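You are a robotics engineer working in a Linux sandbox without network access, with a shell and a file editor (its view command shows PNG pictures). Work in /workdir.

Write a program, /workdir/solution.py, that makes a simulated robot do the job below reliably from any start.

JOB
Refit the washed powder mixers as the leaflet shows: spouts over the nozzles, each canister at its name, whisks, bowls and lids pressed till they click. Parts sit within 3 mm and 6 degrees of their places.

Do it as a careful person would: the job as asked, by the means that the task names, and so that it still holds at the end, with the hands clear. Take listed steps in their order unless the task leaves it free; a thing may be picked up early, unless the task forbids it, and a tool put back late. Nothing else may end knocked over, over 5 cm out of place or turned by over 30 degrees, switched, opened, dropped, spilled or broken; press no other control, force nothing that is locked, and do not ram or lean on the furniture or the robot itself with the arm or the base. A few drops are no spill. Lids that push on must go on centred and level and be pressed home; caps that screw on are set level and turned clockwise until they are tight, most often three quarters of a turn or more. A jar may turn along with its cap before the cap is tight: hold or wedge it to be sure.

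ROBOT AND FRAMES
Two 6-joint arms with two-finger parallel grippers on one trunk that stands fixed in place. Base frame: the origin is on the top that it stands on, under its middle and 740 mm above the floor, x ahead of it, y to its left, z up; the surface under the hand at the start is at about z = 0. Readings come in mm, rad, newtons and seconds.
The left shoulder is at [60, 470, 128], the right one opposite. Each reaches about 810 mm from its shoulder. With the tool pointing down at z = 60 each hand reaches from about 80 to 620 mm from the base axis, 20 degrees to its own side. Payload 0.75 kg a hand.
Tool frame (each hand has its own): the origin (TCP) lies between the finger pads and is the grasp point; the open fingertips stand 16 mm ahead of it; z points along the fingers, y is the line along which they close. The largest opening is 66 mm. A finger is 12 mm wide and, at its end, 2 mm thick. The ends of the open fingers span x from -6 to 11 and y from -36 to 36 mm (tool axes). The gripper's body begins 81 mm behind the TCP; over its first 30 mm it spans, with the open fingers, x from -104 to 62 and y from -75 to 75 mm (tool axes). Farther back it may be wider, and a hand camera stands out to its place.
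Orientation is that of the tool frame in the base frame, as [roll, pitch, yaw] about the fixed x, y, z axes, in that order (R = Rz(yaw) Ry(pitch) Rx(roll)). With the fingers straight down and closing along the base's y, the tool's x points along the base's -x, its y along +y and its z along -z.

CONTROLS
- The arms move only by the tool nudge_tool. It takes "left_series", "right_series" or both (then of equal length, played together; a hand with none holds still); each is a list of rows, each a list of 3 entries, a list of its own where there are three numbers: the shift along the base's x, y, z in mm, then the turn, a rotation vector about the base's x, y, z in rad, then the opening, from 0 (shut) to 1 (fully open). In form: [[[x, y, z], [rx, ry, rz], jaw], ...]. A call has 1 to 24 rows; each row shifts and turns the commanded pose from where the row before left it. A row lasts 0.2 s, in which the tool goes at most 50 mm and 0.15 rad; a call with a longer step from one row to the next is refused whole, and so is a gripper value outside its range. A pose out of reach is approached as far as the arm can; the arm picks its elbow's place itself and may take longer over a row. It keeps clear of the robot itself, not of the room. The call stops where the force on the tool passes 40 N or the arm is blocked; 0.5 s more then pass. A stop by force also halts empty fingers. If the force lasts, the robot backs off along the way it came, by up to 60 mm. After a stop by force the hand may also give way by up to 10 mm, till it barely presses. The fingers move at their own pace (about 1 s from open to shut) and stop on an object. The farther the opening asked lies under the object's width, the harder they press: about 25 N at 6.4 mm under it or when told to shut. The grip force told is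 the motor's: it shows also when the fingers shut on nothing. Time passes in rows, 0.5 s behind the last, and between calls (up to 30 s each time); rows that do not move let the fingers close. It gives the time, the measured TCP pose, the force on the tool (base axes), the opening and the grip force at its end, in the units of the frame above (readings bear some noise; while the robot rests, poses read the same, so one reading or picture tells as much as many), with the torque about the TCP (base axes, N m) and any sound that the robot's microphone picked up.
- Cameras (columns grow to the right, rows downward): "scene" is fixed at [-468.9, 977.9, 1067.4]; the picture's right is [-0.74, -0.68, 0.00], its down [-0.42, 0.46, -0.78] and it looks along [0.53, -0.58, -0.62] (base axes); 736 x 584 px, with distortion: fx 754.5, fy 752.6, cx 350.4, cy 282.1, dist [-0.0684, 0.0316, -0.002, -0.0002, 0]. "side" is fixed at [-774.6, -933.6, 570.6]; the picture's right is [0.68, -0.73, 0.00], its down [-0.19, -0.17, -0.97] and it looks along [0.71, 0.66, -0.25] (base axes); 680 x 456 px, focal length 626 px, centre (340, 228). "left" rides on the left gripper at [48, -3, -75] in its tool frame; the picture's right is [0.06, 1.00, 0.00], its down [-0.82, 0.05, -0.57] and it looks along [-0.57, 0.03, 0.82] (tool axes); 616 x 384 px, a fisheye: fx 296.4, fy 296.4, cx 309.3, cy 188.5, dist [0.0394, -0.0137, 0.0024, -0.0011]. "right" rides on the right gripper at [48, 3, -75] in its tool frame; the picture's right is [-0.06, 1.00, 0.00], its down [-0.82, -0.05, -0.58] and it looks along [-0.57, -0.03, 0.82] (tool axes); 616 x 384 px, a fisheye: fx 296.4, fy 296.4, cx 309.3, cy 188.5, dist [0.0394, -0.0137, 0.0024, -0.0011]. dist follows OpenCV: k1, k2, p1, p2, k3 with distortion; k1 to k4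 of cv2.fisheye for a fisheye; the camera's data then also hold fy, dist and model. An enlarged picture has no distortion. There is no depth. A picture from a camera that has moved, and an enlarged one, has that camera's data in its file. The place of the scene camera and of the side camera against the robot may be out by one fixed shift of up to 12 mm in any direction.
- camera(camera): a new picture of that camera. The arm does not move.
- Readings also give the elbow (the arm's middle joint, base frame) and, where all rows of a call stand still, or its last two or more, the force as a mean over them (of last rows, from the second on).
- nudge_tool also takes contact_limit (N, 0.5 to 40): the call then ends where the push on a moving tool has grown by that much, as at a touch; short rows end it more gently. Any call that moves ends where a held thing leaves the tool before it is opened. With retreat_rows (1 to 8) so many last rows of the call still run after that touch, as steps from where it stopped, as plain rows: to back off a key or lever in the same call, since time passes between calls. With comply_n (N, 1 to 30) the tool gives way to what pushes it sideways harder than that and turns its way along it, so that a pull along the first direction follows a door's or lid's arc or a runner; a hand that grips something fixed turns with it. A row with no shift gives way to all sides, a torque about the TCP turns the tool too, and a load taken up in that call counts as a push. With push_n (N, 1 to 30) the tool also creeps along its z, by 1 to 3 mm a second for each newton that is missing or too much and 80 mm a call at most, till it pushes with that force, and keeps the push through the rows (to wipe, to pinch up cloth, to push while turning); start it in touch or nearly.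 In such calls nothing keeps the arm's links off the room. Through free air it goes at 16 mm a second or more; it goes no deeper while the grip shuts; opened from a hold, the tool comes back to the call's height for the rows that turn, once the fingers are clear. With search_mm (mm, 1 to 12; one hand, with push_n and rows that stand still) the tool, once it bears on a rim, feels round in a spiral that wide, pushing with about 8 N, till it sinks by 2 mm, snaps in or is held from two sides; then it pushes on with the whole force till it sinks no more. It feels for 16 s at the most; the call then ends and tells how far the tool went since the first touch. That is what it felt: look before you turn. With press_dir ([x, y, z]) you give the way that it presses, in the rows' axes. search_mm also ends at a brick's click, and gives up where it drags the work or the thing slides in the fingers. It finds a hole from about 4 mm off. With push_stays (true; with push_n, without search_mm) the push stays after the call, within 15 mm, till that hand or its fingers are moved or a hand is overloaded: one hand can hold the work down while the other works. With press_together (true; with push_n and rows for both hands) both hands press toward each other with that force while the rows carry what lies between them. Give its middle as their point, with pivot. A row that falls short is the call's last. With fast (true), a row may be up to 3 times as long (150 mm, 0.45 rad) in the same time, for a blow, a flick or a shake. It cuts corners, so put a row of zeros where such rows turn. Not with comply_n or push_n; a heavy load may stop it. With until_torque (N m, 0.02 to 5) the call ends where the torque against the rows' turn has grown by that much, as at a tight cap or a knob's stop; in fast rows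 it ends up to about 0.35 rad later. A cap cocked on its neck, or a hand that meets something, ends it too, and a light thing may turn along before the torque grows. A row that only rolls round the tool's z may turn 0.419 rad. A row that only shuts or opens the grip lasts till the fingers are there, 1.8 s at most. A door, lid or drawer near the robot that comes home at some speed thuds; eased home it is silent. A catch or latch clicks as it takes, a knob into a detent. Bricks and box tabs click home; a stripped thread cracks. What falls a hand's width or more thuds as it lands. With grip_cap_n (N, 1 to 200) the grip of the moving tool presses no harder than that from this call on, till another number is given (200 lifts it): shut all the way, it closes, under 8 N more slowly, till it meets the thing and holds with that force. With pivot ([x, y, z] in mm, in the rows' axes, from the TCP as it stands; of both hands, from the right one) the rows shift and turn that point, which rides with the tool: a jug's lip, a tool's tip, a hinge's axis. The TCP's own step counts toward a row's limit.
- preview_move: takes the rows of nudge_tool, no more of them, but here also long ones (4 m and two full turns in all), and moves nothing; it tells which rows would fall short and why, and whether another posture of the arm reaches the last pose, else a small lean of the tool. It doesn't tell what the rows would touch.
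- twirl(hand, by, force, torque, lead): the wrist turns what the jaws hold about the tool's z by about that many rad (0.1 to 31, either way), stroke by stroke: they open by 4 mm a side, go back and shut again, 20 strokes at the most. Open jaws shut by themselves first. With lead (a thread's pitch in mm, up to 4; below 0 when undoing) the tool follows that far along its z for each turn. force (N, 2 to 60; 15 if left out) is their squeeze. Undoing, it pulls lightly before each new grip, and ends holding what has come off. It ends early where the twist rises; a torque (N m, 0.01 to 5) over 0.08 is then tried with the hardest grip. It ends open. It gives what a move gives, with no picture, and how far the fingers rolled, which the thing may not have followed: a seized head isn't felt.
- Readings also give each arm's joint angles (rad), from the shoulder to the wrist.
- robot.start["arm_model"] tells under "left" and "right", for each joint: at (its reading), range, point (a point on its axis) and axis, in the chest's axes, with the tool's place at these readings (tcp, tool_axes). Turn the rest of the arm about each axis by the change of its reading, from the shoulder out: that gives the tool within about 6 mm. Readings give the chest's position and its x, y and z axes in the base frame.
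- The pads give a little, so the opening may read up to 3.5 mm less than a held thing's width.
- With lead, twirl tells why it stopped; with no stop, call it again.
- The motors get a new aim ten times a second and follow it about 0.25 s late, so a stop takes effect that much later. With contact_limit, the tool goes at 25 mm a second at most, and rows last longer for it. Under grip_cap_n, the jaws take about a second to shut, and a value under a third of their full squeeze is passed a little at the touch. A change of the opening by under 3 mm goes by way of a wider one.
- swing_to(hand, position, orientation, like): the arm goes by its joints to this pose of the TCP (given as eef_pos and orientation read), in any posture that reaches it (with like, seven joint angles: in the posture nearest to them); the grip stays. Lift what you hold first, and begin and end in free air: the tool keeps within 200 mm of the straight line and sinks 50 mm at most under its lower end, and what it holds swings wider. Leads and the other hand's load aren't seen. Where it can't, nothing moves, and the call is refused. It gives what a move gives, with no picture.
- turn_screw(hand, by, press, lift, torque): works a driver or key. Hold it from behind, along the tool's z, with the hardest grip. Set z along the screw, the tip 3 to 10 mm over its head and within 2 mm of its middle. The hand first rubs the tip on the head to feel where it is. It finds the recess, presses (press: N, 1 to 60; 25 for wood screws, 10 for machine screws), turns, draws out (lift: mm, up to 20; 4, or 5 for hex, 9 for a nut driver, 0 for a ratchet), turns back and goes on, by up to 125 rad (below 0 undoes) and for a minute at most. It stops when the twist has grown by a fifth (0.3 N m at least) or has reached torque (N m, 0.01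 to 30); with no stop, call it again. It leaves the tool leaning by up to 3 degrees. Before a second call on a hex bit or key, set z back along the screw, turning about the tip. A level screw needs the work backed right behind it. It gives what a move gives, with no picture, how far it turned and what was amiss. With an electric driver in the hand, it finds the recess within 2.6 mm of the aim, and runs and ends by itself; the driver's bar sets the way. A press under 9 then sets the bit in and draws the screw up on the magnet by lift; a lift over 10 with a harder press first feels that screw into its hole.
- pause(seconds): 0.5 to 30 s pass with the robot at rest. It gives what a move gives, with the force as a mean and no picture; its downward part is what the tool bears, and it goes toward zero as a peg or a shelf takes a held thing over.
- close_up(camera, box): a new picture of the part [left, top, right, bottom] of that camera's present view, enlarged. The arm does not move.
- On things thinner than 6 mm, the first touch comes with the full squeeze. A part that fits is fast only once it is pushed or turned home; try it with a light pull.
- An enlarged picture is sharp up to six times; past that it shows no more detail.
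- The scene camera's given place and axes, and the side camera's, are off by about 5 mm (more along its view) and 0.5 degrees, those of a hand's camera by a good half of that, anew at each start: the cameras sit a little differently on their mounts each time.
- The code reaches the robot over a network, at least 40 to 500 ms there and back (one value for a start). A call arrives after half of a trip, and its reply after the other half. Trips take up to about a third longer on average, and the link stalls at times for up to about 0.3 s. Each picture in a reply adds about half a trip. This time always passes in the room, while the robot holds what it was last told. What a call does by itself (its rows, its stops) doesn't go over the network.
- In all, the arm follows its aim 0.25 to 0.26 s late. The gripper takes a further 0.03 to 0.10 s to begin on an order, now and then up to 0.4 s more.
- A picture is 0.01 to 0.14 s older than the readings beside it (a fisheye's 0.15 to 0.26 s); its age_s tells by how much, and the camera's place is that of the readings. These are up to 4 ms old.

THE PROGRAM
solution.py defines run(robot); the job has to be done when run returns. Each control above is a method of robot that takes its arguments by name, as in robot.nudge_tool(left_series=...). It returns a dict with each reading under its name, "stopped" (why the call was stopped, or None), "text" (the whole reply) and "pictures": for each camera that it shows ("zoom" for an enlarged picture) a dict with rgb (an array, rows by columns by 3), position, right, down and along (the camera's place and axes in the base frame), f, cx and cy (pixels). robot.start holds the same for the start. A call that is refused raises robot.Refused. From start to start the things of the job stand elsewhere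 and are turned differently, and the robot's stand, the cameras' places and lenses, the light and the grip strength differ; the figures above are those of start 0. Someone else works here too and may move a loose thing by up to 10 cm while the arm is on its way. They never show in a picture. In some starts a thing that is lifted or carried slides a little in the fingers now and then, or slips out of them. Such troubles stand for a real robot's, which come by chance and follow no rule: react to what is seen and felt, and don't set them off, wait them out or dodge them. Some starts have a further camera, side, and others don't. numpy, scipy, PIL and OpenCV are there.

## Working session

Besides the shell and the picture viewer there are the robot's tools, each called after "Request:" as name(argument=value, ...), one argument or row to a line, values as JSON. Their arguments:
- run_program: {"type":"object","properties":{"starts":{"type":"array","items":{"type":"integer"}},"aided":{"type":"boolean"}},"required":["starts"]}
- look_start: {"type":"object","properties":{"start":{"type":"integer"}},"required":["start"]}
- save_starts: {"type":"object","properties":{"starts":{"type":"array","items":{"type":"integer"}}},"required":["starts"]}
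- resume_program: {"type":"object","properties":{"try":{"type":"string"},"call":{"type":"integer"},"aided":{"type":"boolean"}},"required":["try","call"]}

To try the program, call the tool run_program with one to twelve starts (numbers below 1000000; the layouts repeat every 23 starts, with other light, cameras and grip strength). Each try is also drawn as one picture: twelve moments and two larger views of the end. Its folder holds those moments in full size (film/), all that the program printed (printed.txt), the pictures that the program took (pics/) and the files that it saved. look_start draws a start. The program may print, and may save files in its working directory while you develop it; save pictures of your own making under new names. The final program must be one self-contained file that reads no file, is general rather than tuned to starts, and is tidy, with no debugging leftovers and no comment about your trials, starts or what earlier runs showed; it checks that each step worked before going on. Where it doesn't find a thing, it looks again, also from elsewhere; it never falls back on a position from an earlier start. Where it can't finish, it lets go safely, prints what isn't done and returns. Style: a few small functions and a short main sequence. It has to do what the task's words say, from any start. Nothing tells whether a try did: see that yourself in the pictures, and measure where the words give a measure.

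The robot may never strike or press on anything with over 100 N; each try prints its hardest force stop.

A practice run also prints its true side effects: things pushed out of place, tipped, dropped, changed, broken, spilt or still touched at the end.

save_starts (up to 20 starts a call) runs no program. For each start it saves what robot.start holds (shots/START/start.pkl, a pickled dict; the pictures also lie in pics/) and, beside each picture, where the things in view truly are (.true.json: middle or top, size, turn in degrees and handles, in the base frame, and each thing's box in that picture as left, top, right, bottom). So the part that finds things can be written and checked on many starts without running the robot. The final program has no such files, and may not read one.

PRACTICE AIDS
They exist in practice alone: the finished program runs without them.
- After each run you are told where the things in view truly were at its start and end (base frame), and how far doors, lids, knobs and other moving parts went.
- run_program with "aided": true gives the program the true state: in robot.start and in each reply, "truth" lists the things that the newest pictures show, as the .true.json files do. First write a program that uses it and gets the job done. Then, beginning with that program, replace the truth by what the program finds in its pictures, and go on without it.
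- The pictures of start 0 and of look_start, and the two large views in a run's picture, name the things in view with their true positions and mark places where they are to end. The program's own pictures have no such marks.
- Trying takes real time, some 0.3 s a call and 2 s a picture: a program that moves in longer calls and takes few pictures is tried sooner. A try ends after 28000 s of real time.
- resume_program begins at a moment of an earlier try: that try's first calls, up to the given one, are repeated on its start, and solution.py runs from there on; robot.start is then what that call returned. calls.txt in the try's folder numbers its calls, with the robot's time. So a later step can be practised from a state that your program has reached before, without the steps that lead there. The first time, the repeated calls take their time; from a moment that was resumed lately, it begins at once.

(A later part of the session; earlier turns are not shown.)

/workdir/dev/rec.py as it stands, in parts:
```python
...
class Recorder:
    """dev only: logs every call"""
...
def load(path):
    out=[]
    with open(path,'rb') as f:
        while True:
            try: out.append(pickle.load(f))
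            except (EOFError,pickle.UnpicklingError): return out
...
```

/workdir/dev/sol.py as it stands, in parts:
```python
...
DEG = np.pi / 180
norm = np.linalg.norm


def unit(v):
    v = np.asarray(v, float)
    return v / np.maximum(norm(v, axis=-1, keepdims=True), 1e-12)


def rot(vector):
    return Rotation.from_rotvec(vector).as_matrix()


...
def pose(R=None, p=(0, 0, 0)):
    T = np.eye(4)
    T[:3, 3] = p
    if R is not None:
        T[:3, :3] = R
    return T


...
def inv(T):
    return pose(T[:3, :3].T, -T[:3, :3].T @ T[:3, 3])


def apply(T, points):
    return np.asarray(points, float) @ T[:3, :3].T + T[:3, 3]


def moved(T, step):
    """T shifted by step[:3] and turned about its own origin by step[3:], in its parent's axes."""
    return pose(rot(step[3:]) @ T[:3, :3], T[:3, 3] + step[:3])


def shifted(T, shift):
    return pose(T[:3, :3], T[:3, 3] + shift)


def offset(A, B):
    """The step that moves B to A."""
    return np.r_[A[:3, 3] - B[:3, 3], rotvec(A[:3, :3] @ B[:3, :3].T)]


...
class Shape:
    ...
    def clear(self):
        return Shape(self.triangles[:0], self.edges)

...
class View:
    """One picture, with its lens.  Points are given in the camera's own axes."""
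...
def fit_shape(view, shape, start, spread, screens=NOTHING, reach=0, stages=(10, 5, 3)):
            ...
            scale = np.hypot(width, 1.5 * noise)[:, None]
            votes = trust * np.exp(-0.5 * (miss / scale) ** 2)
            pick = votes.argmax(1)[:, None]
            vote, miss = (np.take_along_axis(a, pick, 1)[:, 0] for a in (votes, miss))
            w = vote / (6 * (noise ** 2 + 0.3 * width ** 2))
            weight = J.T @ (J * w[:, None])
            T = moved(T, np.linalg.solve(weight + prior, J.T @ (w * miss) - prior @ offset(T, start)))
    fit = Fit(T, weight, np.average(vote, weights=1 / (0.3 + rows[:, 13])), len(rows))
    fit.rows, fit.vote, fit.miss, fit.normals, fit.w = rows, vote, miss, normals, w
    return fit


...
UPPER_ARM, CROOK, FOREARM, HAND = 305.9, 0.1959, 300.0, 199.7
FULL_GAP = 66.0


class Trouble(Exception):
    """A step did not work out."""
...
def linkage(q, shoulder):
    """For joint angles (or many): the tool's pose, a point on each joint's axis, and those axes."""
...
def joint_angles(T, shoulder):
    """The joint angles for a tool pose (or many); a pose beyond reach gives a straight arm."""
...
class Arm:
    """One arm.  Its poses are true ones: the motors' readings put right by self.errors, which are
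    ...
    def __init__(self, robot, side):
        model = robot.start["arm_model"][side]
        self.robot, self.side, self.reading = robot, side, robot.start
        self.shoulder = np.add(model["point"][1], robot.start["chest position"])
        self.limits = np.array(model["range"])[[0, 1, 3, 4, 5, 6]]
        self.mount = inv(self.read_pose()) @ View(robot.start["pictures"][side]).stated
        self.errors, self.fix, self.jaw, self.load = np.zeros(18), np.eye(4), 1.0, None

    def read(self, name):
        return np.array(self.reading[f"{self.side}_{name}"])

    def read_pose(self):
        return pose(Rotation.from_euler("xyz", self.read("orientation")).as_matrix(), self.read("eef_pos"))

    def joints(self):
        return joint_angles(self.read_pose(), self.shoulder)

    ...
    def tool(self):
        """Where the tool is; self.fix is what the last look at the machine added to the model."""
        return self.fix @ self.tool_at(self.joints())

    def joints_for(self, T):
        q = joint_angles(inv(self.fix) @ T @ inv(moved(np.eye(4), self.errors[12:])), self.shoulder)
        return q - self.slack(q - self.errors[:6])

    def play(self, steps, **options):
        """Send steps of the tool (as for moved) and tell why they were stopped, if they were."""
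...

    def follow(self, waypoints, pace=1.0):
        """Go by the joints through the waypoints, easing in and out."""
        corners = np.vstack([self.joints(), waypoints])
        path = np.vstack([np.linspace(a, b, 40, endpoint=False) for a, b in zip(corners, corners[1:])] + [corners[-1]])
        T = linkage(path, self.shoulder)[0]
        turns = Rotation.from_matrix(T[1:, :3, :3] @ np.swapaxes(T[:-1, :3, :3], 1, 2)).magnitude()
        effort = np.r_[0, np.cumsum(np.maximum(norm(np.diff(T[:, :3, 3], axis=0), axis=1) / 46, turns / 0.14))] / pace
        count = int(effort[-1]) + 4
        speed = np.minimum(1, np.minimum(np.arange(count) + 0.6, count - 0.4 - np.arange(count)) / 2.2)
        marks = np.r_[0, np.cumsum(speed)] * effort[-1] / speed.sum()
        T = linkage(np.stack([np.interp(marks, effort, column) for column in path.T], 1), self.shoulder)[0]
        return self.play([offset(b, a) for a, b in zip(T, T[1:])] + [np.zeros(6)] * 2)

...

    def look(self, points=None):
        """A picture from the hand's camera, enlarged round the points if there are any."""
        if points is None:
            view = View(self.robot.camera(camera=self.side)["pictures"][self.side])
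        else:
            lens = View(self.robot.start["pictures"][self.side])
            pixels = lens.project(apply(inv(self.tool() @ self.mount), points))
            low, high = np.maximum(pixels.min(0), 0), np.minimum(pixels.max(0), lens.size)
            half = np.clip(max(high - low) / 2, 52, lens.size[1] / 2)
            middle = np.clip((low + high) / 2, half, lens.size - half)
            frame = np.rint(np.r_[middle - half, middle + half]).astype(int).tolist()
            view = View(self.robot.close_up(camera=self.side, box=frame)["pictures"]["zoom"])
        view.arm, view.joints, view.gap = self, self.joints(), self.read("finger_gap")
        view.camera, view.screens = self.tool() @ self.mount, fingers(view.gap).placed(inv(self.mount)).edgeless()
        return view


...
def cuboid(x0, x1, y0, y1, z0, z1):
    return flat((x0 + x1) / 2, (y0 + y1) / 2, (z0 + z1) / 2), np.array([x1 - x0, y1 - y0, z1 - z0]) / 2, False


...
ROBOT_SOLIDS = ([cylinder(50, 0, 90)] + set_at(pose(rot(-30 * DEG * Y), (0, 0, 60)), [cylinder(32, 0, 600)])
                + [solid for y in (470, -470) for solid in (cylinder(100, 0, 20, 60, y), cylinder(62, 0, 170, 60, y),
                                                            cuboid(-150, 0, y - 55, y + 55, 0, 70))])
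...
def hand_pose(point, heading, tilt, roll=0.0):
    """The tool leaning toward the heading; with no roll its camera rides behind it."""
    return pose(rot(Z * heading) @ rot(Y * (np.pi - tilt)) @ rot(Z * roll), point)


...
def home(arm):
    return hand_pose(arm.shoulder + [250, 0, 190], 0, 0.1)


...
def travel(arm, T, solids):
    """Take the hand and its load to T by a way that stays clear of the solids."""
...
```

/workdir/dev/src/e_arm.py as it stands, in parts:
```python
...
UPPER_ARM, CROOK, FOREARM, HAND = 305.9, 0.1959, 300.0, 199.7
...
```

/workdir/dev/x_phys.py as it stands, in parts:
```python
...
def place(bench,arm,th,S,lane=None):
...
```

```bash
cd /workdir; python3 - <<'EOF'
import re
p='dev/src/e_arm.py'; s=open(p).read()
s=s.replace('''FULL_GAP = 66.0
''','''FULL_GAP = 66.0
STICTION = np.array([5.5, 9, 7.5, 2, 3.5, 4.5]) / 1000  # how far each joint's aim leads it before it moves
STILL = np.zeros(6)
''')
s=s.replace('''        self.mount = inv(self.read_pose()) @ View(robot.start["pictures"][side]).stated
        self.errors, self.fix, self.jaw, self.load = np.zeros(18), np.eye(4), 1.0, None
''','''        self.lens = View(robot.start["pictures"][side])
        self.mount = inv(self.read_pose()) @ self.lens.stated
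        self.errors, self.fix, self.lead = np.zeros(18), np.eye(4), np.zeros(6)
        self.jaw, self.load = 1.0, None
''')
a=s.index('    def follow('); b=s.index('    def look(')
s=s[:a]+'''    def steer(self, path, **options):
        """Move the joints' aims as along a path of joint angles, and keep track of how far they lead the joints."""
        for step in np.diff(path, axis=0):
            self.lead = np.clip(self.lead + step, -STICTION, STICTION)
        T = linkage(path, self.shoulder)[0]
        return self.play([offset(b, a) for a, b in zip(T, T[1:])] + [STILL], **options)

    def follow(self, waypoints, pace=1.0):
        """Go by the joints through the waypoints, easing in and out."""
        corners = np.vstack([self.joints(), waypoints])
        path = np.vstack([np.linspace(a, b, 40, endpoint=False) for a, b in zip(corners, corners[1:])] + [corners[-1]])
        T = linkage(path, self.shoulder)[0]
        turns = Rotation.from_matrix(T[1:, :3, :3] @ np.swapaxes(T[:-1, :3, :3], 1, 2)).magnitude()
        effort = np.r_[0, np.cumsum(np.maximum(norm(np.diff(T[:, :3, 3], axis=0), axis=1) / 46, turns / 0.14))] / pace
        speed = np.r_[0.2, 0.6, np.ones(max(0, int(effort[-1]) - 1)), 0.7, 0.4, 0.2, 0.08, 0.03]
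        marks = np.r_[0, np.cumsum(speed)] * effort[-1] / speed.sum()
        return self.steer(np.stack([np.interp(marks, effort, column) for column in path.T], 1))

    def slide(self, T, pace=1.0, **options):
        """Go straight to T: first the aims take up the joints' friction, then the joints ease along."""
        start, here = self.joints(), self.tool()
        step, move = offset(T, here), self.joints_for(T) - start
        way = np.sign(move) * (np.abs(move) > 0.0012)
        t = np.linspace(0, 1, int(4 + 1.2 * np.sqrt(norm(step[:3]) + 200 * norm(step[3:])) / pace))
        line = np.array([self.joints_for(moved(here, share * step)) for share in t * t * (3 - 2 * t)]) - self.joints_for(here)
        stopped = self.steer(start + np.vstack([STILL, way * STICTION + np.abs(way) * (line - self.lead)]), **options)
        stuck = (way != 0) & ((self.joints() - start) * way < np.minimum(0.0025, np.abs(move) / 2))
        self.lead[stuck] *= 0.65
        return stopped

    def settle(self, T, within=1.0, tries=4):
        """Slide to T until the tool is that near, and tell how far off it stays."""
        for left in range(tries, -1, -1):
            miss = offset(T, self.tool())
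            trail.append('%.1f/%.1f' % (norm(miss[:3]), norm(miss[3:]) / DEG))  #DEV
            if not left or norm(miss[:3]) + 20 * norm(miss[3:]) < within + 0.2:
                log('  settle', *trail, f1(miss * K6)); trail.clear()  #DEV
                return norm(miss[:3])
            if self.slide(T):
                raise Trouble("the hand met something")

    def grip(self, gap, **options):
        self.jaw = gap / FULL_GAP
        self.play([STILL] * 2, **options)

'''+s[b:]
s=s.replace('''            lens = View(self.robot.start["pictures"][self.side])
''','''            lens = self.lens
''')
open(p,'w').write(s)
p='dev/src/d_view.py'; s=open(p).read()
s=s.replace("rows, vote, miss, normals, w\n","rows, vote, miss, normals, w  #DEV\n"); open(p,'w').write(s)
p='dev/src/a_geom.py'; s=open(p).read()
s=s.replace('''norm = np.linalg.norm
''','''norm = np.linalg.norm
K6, trail, log = np.array([1, 1, 1, 57.3, 57.3, 57.3]), [], print  #DEV
def f1(v): return '[' + ' '.join('%.1f' % x for x in np.ravel(v)) + ']'  #DEV
'''); open(p,'w').write(s)
EOF
cat > dev/build.py <<'EOF'
import glob,sys
src=''.join(open(f).read() for f in sorted(glob.glob('/workdir/dev/src/*.py')))
open('/workdir/dev/sol.py','w').write(src.rstrip()+'\n')
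if len(sys.argv)>1:
    if sys.argv[1]=='final': out=''.join(l for l in src.splitlines(True) if not l.rstrip().endswith('#DEV')).rstrip()+'\n'
    else: out=src.rstrip()+'\n\n\n'+''.join(open(f'/workdir/dev/{n}.py').read() for n in sys.argv[1:])
    open('/workdir/solution.py','w').write(out)
EOF
cat > dev/x_fric.py <<'EOF'
import sys,time; sys.path.insert(0,'/workdir/dev')
from rec import Recorder
def run(robot):
    sys.stdout=open('log.txt','w',buffering=1); robot=Recorder(robot); arms=[Arm(robot,s) for s in ('left','right')]
    for a in arms: travel(a,home(a),ROBOT_SOLIDS+[cuboid(100,600,-600,600,0,200)])
    rng=np.random.default_rng(0); t=time.time()
    for a,P in ((arms[0],hand_pose((230,20,200),-.6,.2)),(arms[0],hand_pose((330,330,160),-.2,0.1)),(arms[1],hand_pose((300,-60,230),1.2,.3))):
        travel(a,P,ROBOT_SOLIDS); a.settle(P,.8)
        for d in ((0,0,-20),(2,1,0),(0,0,-8),(-1.5,1.5,-2),(0,0,-10),(0,0,35),(3,-2,-4)):
            P=shifted(P,d); a.settle(P,.8)
        if a is arms[0] and P[1,3]>200: travel(a,home(a),ROBOT_SOLIDS)
    print(time.time()-t,robot.n)
EOF
python3 dev/build.py x_fric
```

```text
(no output)
```

Request:
run_program(
  starts=[0],
)

```text
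start 0: the program ran to its end; ended at 205 s after 85 calls; force stops 0; side effects: none; picture: runs/015_start0/film.png
truly, at the start (base frame, mm): bowl seal middle [393.0, 256.0, 5.0], turned -44.0 degrees; drink nozzle middle [77.0, -49.0, 17.0], turned -94.0 degrees; steam trap middle [176.0, 75.0, 10.0], turned 144.0 degrees; matcha canister middle [310.0, -399.0, 50.0], turned 59.0 degrees; bowl seal middle [230.0, 326.0, 5.0], turned -166.0 degrees; drink nozzle middle [246.0, -175.0, 25.0], turned -91.0 degrees; steam trap middle [56.0, 228.0, 10.0], turned 138.0 degrees; cocoa canister middle [352.0, 473.0, 50.0], turned 10.0 degrees; whisk wheel middle [246.0, 227.0, 13.0], turned 52.0 degrees; mixer bowl middle [351.0, -116.0, 31.0], turned 145.0 degrees; canister lid middle [523.0, -195.0, 14.0], turned 130.0 degrees; whisk wheel middle [523.0, 226.0, 13.0], turned 165.0 degrees; mixer bowl middle [366.0, -252.0, 31.0], turned -87.0 degrees; canister lid middle [465.0, 366.0, 14.0], turned -19.0 degrees; nozzle stand middle [246.0, -148.0, 11.0], turned -91.0 degrees
truly, at the end (base frame, mm): bowl seal middle [393.0, 256.0, 5.0], turned -44.0 degrees; drink nozzle middle [77.0, -49.0, 17.0], turned -94.0 degrees; steam trap middle [176.0, 75.0, 10.0], turned 144.0 degrees; matcha canister middle [310.0, -399.0, 50.0], turned 59.0 degrees; bowl seal middle [230.0, 326.0, 5.0], turned -166.0 degrees; drink nozzle middle [246.0, -175.0, 25.0], turned -91.0 degrees; steam trap middle [56.0, 228.0, 10.0], turned 138.0 degrees; cocoa canister middle [352.0, 473.0, 50.0], turned 10.0 degrees; whisk wheel middle [246.0, 227.0, 13.0], turned 52.0 degrees; mixer bowl middle [351.0, -116.0, 31.0], turned 145.0 degrees; canister lid middle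 [523.0, -195.0, 14.0], turned 130.0 degrees; whisk wheel middle [523.0, 226.0, 13.0], turned 165.0 degrees; mixer bowl middle [366.0, -252.0, 31.0], turned -87.0 degrees; canister lid middle [465.0, 366.0, 14.0], turned -19.0 degrees; nozzle stand middle [246.0, -148.0, 11.0], turned -91.0 degrees; mixer leaflet middle [659.0, 390.0, 133.0], turned -90.0 degrees
```

```bash
cd /workdir; cat runs/015*/log.txt
```

```text
  settle 7.1/1.2 2.7/0.3 2.6/0.1 1.2/0.3 2.6/0.5 [1.3 -0.8 2.1 -0.5 0.1 0.1]
  settle 18.0/0.5 2.0/0.5 5.1/0.9 3.5/0.7 2.1/0.3 [1.3 -1.2 1.1 -0.1 -0.3 -0.2]
  settle 3.5/0.3 1.4/0.2 2.6/0.3 2.3/0.2 1.6/0.4 [-0.1 -0.2 -1.6 0.3 0.2 -0.2]
  settle 9.6/0.4 3.3/0.4 1.5/0.6 0.6/0.4 [0.1 -0.3 0.5 0.2 -0.2 -0.2]
  settle 2.4/0.4 2.6/0.4 2.2/0.5 1.6/0.4 1.4/0.2 [-1.0 -0.7 -0.6 -0.2 -0.1 0.0]
  settle 10.7/0.2 2.6/0.4 2.5/0.5 3.4/0.2 2.5/0.3 [0.1 -2.4 -0.5 -0.3 -0.0 0.1]
  settle 34.6/0.3 3.7/0.5 1.8/0.4 2.2/0.1 2.6/0.2 [-1.2 -0.5 2.2 -0.0 0.1 -0.2]
  settle 3.6/0.2 3.3/0.2 2.6/0.4 1.5/0.1 1.2/0.2 [0.9 0.7 0.3 0.1 0.2 -0.0]
  settle 10.9/1.3 1.3/0.2 1.3/0.3 0.8/0.2 [0.3 -0.1 -0.7 0.1 0.2 -0.1]
  settle 20.7/0.2 2.9/0.5 0.8/0.4 [0.4 -0.1 -0.7 -0.4 -0.2 0.0]
  settle 2.7/0.4 1.4/0.7 1.8/0.5 1.6/0.5 1.4/0.4 [0.2 0.5 -1.3 0.1 0.2 0.3]
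  settle 9.3/0.4 2.9/0.3 2.3/0.7 2.3/0.6 3.7/0.4 [3.0 -2.2 -0.3 -0.3 -0.1 0.0]
  settle 2.8/0.4 1.9/0.4 1.8/0.5 1.3/0.4 2.5/0.7 [1.0 -0.5 2.2 -0.4 -0.6 0.1]
  settle 7.9/0.7 0.9/0.5 1.5/0.4 1.2/0.2 3.3/0.6 [-1.1 1.2 -2.9 0.5 0.3 0.2]
  settle 32.1/0.6 1.0/0.2 1.2/0.4 1.1/0.2 0.8/0.6 [0.1 -0.2 0.8 0.3 -0.5 -0.1]
  settle 5.0/0.6 0.8/0.4 [-0.2 0.2 -0.8 -0.1 -0.1 -0.4]
  settle 9.9/0.9 1.9/0.1 1.5/0.4 2.0/0.5 1.3/0.2 [0.5 0.5 -1.1 0.2 0.1 0.1]
  settle 21.1/0.2 0.5/0.6 [-0.4 -0.3 -0.1 -0.2 -0.4 -0.3]
  settle 1.7/0.6 0.6/0.2 [-0.2 0.6 -0.0 -0.1 0.0 -0.2]
  settle 8.0/0.2 1.8/0.2 0.9/0.1 [0.7 -0.5 -0.4 0.1 0.0 -0.0]
  settle 2.7/0.1 1.4/0.1 0.6/0.2 [-0.5 -0.2 -0.2 -0.1 0.0 0.1]
  settle 10.2/0.2 1.0/0.3 4.1/0.8 4.8/0.9 5.0/0.9 [2.7 1.3 4.0 0.7 -0.5 -0.2]
  settle 39.1/0.9 3.4/0.5 1.2/0.4 1.8/0.4 3.5/0.7 [-0.5 1.9 2.9 0.6 -0.4 -0.1]
  settle 2.7/0.7 1.3/0.4 1.5/0.5 2.4/0.4 3.8/0.3 [-0.4 -0.3 3.8 0.2 0.1 0.1]
107.0940158367157 85
```

```bash
cd /workdir; cat > dev/t4.py <<'EOF'
from tools import *; from rec import load
import glob
C=load(glob.glob(f'runs/{sys.argv[1]}*')[0]+'/calls.pkl')
class R: start=C[0][2]
A={s:Arm(R,s) for s in('left','right')}
fi=lambda v:' '.join('%4d'%round(x) for x in v)
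prev=C[0][2]; cmd={s:A[s].read_pose() for s in A}
for n,(name,kw,r) in enumerate(C[1:],1):
    if name!='nudge_tool': continue
    s='left' if 'left_series' in kw else 'right'; a=A[s]; a.reading=prev; q0=a.joints(); c0=joint_angles(cmd[s],a.shoulder); path=[c0]
    for row in kw[s+'_series']: cmd[s]=moved(cmd[s],np.r_[row[0],row[1]]); path.append(joint_angles(cmd[s],a.shoulder))
    a.reading=r; q1=a.joints(); c1=path[-1]
    if int(sys.argv[2])<=n<int(sys.argv[3]): print('%3d %s %2d'%(n,s[0],len(path)-1),'first',fi((path[1]-c0)*1e3),'| rest',fi((c1-path[1])*1e3),'| act',fi((q1-q0)*1e3),'| cmd-act',fi((c1-q1)*1e3))
    prev=r
EOF
python3 dev/t4.py 015 3 40
```

```text
  3 l 18 first  -28   15   -8    3   -8  -15 | rest -1245  681 -377  147 -354 -677 | act -1282  673 -344  165 -384 -697 | cmd-act   -9   10  -15   10   -2  -11
  4 l  9 first   11    0    0   -4    7    9 | rest    3    9  -29  -16    6   11 | act    1    4  -21  -19    7    9 | cmd-act    4   14  -23    9    4    0
  5 l  7 first    2    0    0    4    0    0 | rest    2    5   -9    2    0    2 | act    9    3   -8   -1    0    9 | cmd-act    0   16  -24   16    4   -8
  6 l  7 first  -11    0    0    1    0   -9 | rest   -6    2    0    3    0   -7 | act   -5    3   -4    2   -2   -9 | cmd-act  -12   16  -20   18    6  -15
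  7 l  6 first    0    0   15    0    0    9 | rest   -1    0    3    1    0    2 | act   -5    0    8    5    3    0 | cmd-act   -9   15  -10   14    3   -5
  8 l 10 first   11    0    0   -4   -7   -8 | rest    4    0   58   -2  -67   -8 | act    2    2   55   -1  -72   -5 | cmd-act    4   14   -7   10    1  -15
  9 l  7 first    0    0    0    0    7    0 | rest    2    0    3    0    5   -2 | act    5    1   14   -5    5   -6 | cmd-act    1   13  -18   15    8  -11
 10 l  8 first  -11  -18  -15    4    0    9 | rest   -3   -1  -11    5    0    4 | act   -5   -3  -18   12   -1    7 | cmd-act   -8   -3  -26   11    7   -6
 11 l  7 first   11   17   16   -4    0   -9 | rest    1    1    7   -7    0   -4 | act    1   -1   13  -10    0   -7 | cmd-act    3   15  -16   10    8  -11
 12 l  7 first    0    3  -15    4    0    9 | rest    5    1   -5    2    0    9 | act    7    5  -14    0    3   12 | cmd-act    2   14  -23   17    4   -6
 13 l  6 first    0  -18   15    1   -7   -9 | rest    0   -4    9    2   -4   -4 | act   -1   -1   13    7  -11   -4 | cmd-act    2   -6  -11   13    4  -15
 14 l  7 first    0   -3  -16   -4    7    0 | rest    0   -3   -4   -5    7    0 | act    1   -6   -6   -7   10    0 | cmd-act    1   -5  -25   11    9  -16
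 15 l  7 first  -11   17   17    4   -7    0 | rest   -2    3    3    2   -3    0 | act   -2   -1    5    5   -6   -5 | cmd-act   -9   16  -10   12    4  -10
 16 l  8 first    0    3    0   -4    0    9 | rest    0    7   21   -2  -22    1 | act   -3    9   24   -8  -26    1 | cmd-act   -6   17  -13   13    8   -1
 17 l  7 first   11  -18  -14    4    7    0 | rest    4   -2   -3    5    3    0 | act    5    1   -5    9   11    6 | cmd-act    4   -3  -25   14    7   -7
 18 l  7 first    0   -3   15   -4   -7   -9 | rest    0   -2    3   -4   -7   -6 | act    1   -5    8   -8  -12   -8 | cmd-act    3   -4  -15   14    6  -14
 19 l  7 first  -11    0    0    4    0    0 | rest   -4   -4   11    5   -4    0 | act   -1   -1    6   10   -2   -2 | cmd-act  -11   -7  -10   14    3  -12
 20 l  7 first   -2   -3    0   -4   -1    9 | rest   -3   -3    5   -5   -2    1 | act   -8   -6    7   -2   -4    3 | cmd-act   -8   -7  -12    7    4   -5
 21 l  7 first   11   18  -15   -1    7   -9 | rest    5    4   -2   -2    2   -2 | act    5    1   -2   -7    0   -4 | cmd-act    3   14  -27   11   13  -12
 22 l  7 first    0    3    0    4    1    9 | rest    0    3    0    4    2    2 | act    3    4   -4    3    8    6 | cmd-act    0   16  -23   16    8   -7
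 23 l  9 first  -11    0   15    0   -7   -9 | rest   -3    3   31    3  -37   -9 | act   -6    0   43   10  -44  -16 | cmd-act   -8   19  -20    8    8   -9
 24 l  7 first   11    3  -15   -4    7    9 | rest    3    3  -12   -8    7    8 | act    1    9  -15  -11   13    5 | cmd-act    6   17  -32    8   10    3
 25 l  7 first    2  -18   15    4   -7    0 | rest    2   -5    3    3   -6    3 | act   10    0    1   -1   -9   13 | cmd-act    0   -6  -15   16    6   -7
 26 l  7 first  -11   -3    3    1    7   -9 | rest   -7   -5    1    5    3  -10 | act   -6  -10    8    5    7   -6 | cmd-act  -12   -4  -18   17    9  -19
 27 l 12 first    0    0  -15   -4    0    9 | rest    0   -1 -113   -4  109   13 | act   -6   -2 -120    1  111    7 | cmd-act   -6   -3  -26    8    7   -4
 28 l  7 first   11   -1   16   -1   -7    0 | rest    5   -2   12   -5   -3    4 | act    6   -1   15  -10  -11    2 | cmd-act    4   -5  -13   12    8   -2
 29 l  7 first    0    0  -15    4    7    2 | rest    0    0   -3    5    8    2 | act    3    0  -10    2   14    6 | cmd-act    1   -4  -22   18    9   -4
 30 l  6 first  -11   -1   16    1   -7   -9 | rest   -4    0    7    2   -6   -4 | act   -2   -1   14    5  -13   -6 | cmd-act  -12   -4  -13   16    9  -10
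 31 l  7 first   11   15  -15   -4    0    9 | rest    3   10  -10   -3   -2    7 | act   -1    7  -14    0    3    4 | cmd-act    4   14  -23   10    4    2
 32 l  7 first    2    0   15   -1   -1    0 | rest    4    4    4   -3   -5    3 | act    7    4   10   -6   -6    9 | cmd-act    3   13  -14   12    4   -5
 33 l  7 first  -11    0  -15    4    7   -9 | rest   -3    0   -6    3    2   -6 | act    0    1   -7    3    3   -3 | cmd-act  -11   12  -27   16   10  -17
 34 l  6 first   -2  -18   15    0   -7    0 | rest   -3   -1    1    0   -1   -3 | act   -7   -2    3    4   -4   -9 | cmd-act   -9   -6  -14   12    6  -12
 35 l 14 first   16  -12   17   -2   -4    8 | rest  740 -531  745 -100 -155  352 | act  759 -557  747 -111 -142  375 | cmd-act  -12    9    1   21  -10  -28
 36 l  9 first    0   18    0    4    0   -9 | rest    0   28    7   15  -18  -11 | act    0   30    9   16  -20  -14 | cmd-act  -12   24   -1   24   -8  -34
 37 l  6 first    0  -19  -14   -4    7    9 | rest    0   -3   -1   -1    2    3 | act    4   -3   -6   -4   10    7 | cmd-act  -16    5  -10   23   -9  -28
 38 l  6 first  -11    0   15    4   -7   -9 | rest   -4    0    5    3   -8   -4 | act   -4   -4    6    3   -9   -6 | cmd-act  -27    9    4   28  -14  -36
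 39 l 10 first    0   18    0   -1    0    1 | rest    0   24   48    2  -69   -2 | act   -9   27   55   10  -77   -9 | cmd-act  -17   24   -3   19   -6  -28
```

```bash
cd /workdir; python3 - <<'EOF'
p='dev/src/e_arm.py'; s=open(p).read()
s=s.replace("[5.5, 9, 7.5, 2, 3.5, 4.5]","[5, 9.5, 5.5, 2.3, 2, 3.5]")
a=s.index('    def slide('); b=s.index('    def grip(')
s=s[:a]+'''    def slide(self, T, pace=1.0, **options):
        """Go straight to T: first the aims take up the joints' friction, then the joints ease along."""
        start, here = self.joints(), self.tool()
        step = offset(T, here)
        t = np.linspace(0, 1, int(4 + 1.2 * np.sqrt(norm(step[:3]) + 200 * norm(step[3:])) / pace))
        line = np.array([self.joints_for(moved(here, share * step)) for share in t * t * (3 - 2 * t)])
        line -= line[0]
        way = np.sign(line[-1]) * (np.abs(line[-1]) > 0.0012)
        take_up = way * STICTION - np.abs(way) * self.lead
        stopped = self.steer(start + np.vstack([STILL, 0.45 * take_up, 0.8 * take_up, take_up + np.abs(way) * line[1:]]), **options)
        stuck = (way != 0) & ((self.joints() - start) * way < np.minimum(0.0025, np.abs(line[-1]) / 2))
        self.lead[stuck] *= 0.75
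        return stopped

    def swivelled(self, point, goal):
        """The tool turned about the wrist, the finest of the joints, so that a point of it lies plumb over the goal."""
        T = self.tool()
        wrist = T[:3, 3] - HAND * T[:3, 2]
        reach = apply(T, point) - wrist
        wanted = np.r_[(goal - wrist)[:2], 0]
        wanted[2] = -np.sqrt(reach @ reach - wanted @ wanted)
        return pose(rot(np.cross(unit(reach), unit(wanted))), wrist) @ shifted(T, -wrist)

    def settle(self, T, point=(0, 0, 0), within=0.8, tries=5):
        """Bring the tool near T, and one point of it to within so many mm of the plumb line through its place."""
        goal = apply(T, point)
        for left in range(tries, -1, -1):
            miss = goal - apply(self.tool(), point)
            trail.append('%.1f,%.1f/%.1f' % (norm(miss[:2]), miss[2], norm(offset(T, self.tool())[3:]) / DEG))  #DEV
            near = norm(miss[:2]) < 3.5 and abs(miss[2]) < 2 and norm(offset(T, self.tool())[3:]) < 0.025
            if not left or (near and norm(miss[:2]) < within):
                log('  settle', *trail); trail.clear()  #DEV
                return
            if self.slide(self.swivelled(point, goal) if near else T):
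                raise Trouble("the hand met something")

'''+s[b:]
open(p,'w').write(s)
EOF
sed -i 's/a.settle(P,.8)/a.settle(P,within=.7)/g; s/P=shifted(P,d); a.settle/P=shifted(a.tool(),d); a.settle/' dev/x_fric.py; python3 dev/build.py x_fric
```

```text
(no output)
```

Request:
run_program(
  starts=[0],
)

```text
start 0: the program ran to its end; ended at 212 s after 82 calls; force stops 0; side effects: none; picture: runs/016_start0/film.png
truly, at the start (base frame, mm): bowl seal middle [393.0, 256.0, 5.0], turned -44.0 degrees; drink nozzle middle [77.0, -49.0, 17.0], turned -94.0 degrees; steam trap middle [176.0, 75.0, 10.0], turned 144.0 degrees; matcha canister middle [310.0, -399.0, 50.0], turned 59.0 degrees; bowl seal middle [230.0, 326.0, 5.0], turned -166.0 degrees; drink nozzle middle [246.0, -175.0, 25.0], turned -91.0 degrees; steam trap middle [56.0, 228.0, 10.0], turned 138.0 degrees; cocoa canister middle [352.0, 473.0, 50.0], turned 10.0 degrees; whisk wheel middle [246.0, 227.0, 13.0], turned 52.0 degrees; mixer bowl middle [351.0, -116.0, 31.0], turned 145.0 degrees; canister lid middle [523.0, -195.0, 14.0], turned 130.0 degrees; whisk wheel middle [523.0, 226.0, 13.0], turned 165.0 degrees; mixer bowl middle [366.0, -252.0, 31.0], turned -87.0 degrees; canister lid middle [465.0, 366.0, 14.0], turned -19.0 degrees; nozzle stand middle [246.0, -148.0, 11.0], turned -91.0 degrees
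truly, at the end (base frame, mm): bowl seal middle [393.0, 256.0, 5.0], turned -44.0 degrees; drink nozzle middle [77.0, -49.0, 17.0], turned -94.0 degrees; steam trap middle [176.0, 75.0, 10.0], turned 144.0 degrees; matcha canister middle [310.0, -399.0, 50.0], turned 59.0 degrees; bowl seal middle [230.0, 326.0, 5.0], turned -166.0 degrees; drink nozzle middle [246.0, -175.0, 25.0], turned -91.0 degrees; steam trap middle [56.0, 228.0, 10.0], turned 138.0 degrees; cocoa canister middle [352.0, 473.0, 50.0], turned 10.0 degrees; whisk wheel middle [246.0, 227.0, 13.0], turned 52.0 degrees; mixer bowl middle [351.0, -116.0, 31.0], turned 145.0 degrees; canister lid middle [523.0, -195.0, 14.0], turned 130.0 degrees; whisk wheel middle [523.0, 226.0, 13.0], turned 165.0 degrees; mixer bowl middle [366.0, -252.0, 31.0], turned -87.0 degrees; canister lid middle [465.0, 366.0, 14.0], turned -19.0 degrees; nozzle stand middle [246.0, -148.0, 11.0], turned -91.0 degrees; mixer leaflet middle [659.0, 390.0, 133.0], turned -90.0 degrees
```

```bash
cd /workdir; cat runs/016*/log.txt
```

```text
  settle 6.2,5.3/0.9 1.7,0.1/0.3 2.5,-0.4/0.3 0.9,-0.6/0.9 0.8,-0.5/1.0 0.8,-0.2/0.7
  settle 0.0,-20.0/0.0 1.3,0.4/0.3 0.8,3.2/0.3 0.9,-1.0/0.2 2.6,-3.8/0.7 2.3,1.8/0.4
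  settle 2.2,0.0/0.0 2.6,1.5/1.0 0.3,1.2/0.7
  settle 0.0,-8.0/0.0 2.0,-2.7/0.7 1.6,1.8/0.5 0.3,2.5/0.3 1.0,-1.6/0.2 1.2,-1.7/0.2
  settle 2.1,-2.0/0.0 1.0,-0.1/0.2 0.7,0.2/0.2
  settle 0.0,-10.0/0.0 1.0,-0.4/0.3 0.7,0.1/0.3 0.7,2.8/0.3 1.3,-1.5/0.4 1.4,-3.1/0.6
  settle 0.0,35.0/0.0 0.6,1.9/0.5
  settle 3.6,-4.0/0.0 2.2,-3.1/0.3 0.6,0.7/0.2
  settle 3.4,0.1/0.5 1.5,1.6/1.3 1.1,1.6/1.3 1.2,1.4/0.9 0.4,0.8/1.2
  settle 0.0,-20.0/0.0 0.2,1.8/0.3
  settle 2.2,0.0/0.0 1.0,2.0/0.6 0.7,-2.2/0.5 0.6,0.3/0.1
  settle 0.0,-8.0/0.0 0.5,-0.2/0.1
  settle 2.1,-2.0/0.0 0.6,-2.4/0.3 1.1,1.9/0.2 1.1,3.1/0.4 0.3,-1.4/0.5
  settle 0.0,-10.0/0.0 0.7,0.2/0.3 1.0,1.1/0.6 0.6,1.6/0.4
  settle 0.0,35.0/0.0 2.0,-1.8/0.4 2.4,-3.7/1.1 0.8,3.0/0.7 0.6,-1.9/0.6
  settle 3.6,-4.0/0.0 1.0,-0.8/0.6 1.2,0.2/0.2 1.1,0.6/0.4 1.9,1.2/0.8 2.0,1.1/0.5
  settle 5.6,6.7/1.3 0.8,0.7/0.2 1.7,-0.2/0.5 1.6,0.4/0.4 0.2,0.2/0.2
  settle 0.0,-20.0/0.0 0.8,2.2/0.4 0.8,0.3/0.3 1.1,-1.0/0.4 1.3,-1.2/0.3 1.3,-0.9/0.3
  settle 2.2,0.0/0.0 0.9,-0.7/0.4 1.3,-0.5/0.6 0.6,-0.6/0.5
  settle 0.0,-8.0/0.0 0.9,1.6/0.2 0.8,2.3/0.4 0.6,-1.8/0.3
  settle 2.1,-2.0/0.0 1.4,-1.2/0.1 2.0,0.8/0.6 0.1,0.5/0.2
  settle 0.0,-10.0/0.0 0.4,-1.1/0.4
  settle 0.0,35.0/0.0 0.4,2.9/0.3 1.0,-2.9/0.1 0.9,-3.2/0.4 0.6,-0.2/0.6
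  settle 3.6,-4.0/0.0 0.6,1.6/0.2
91.4073793888092 82
```

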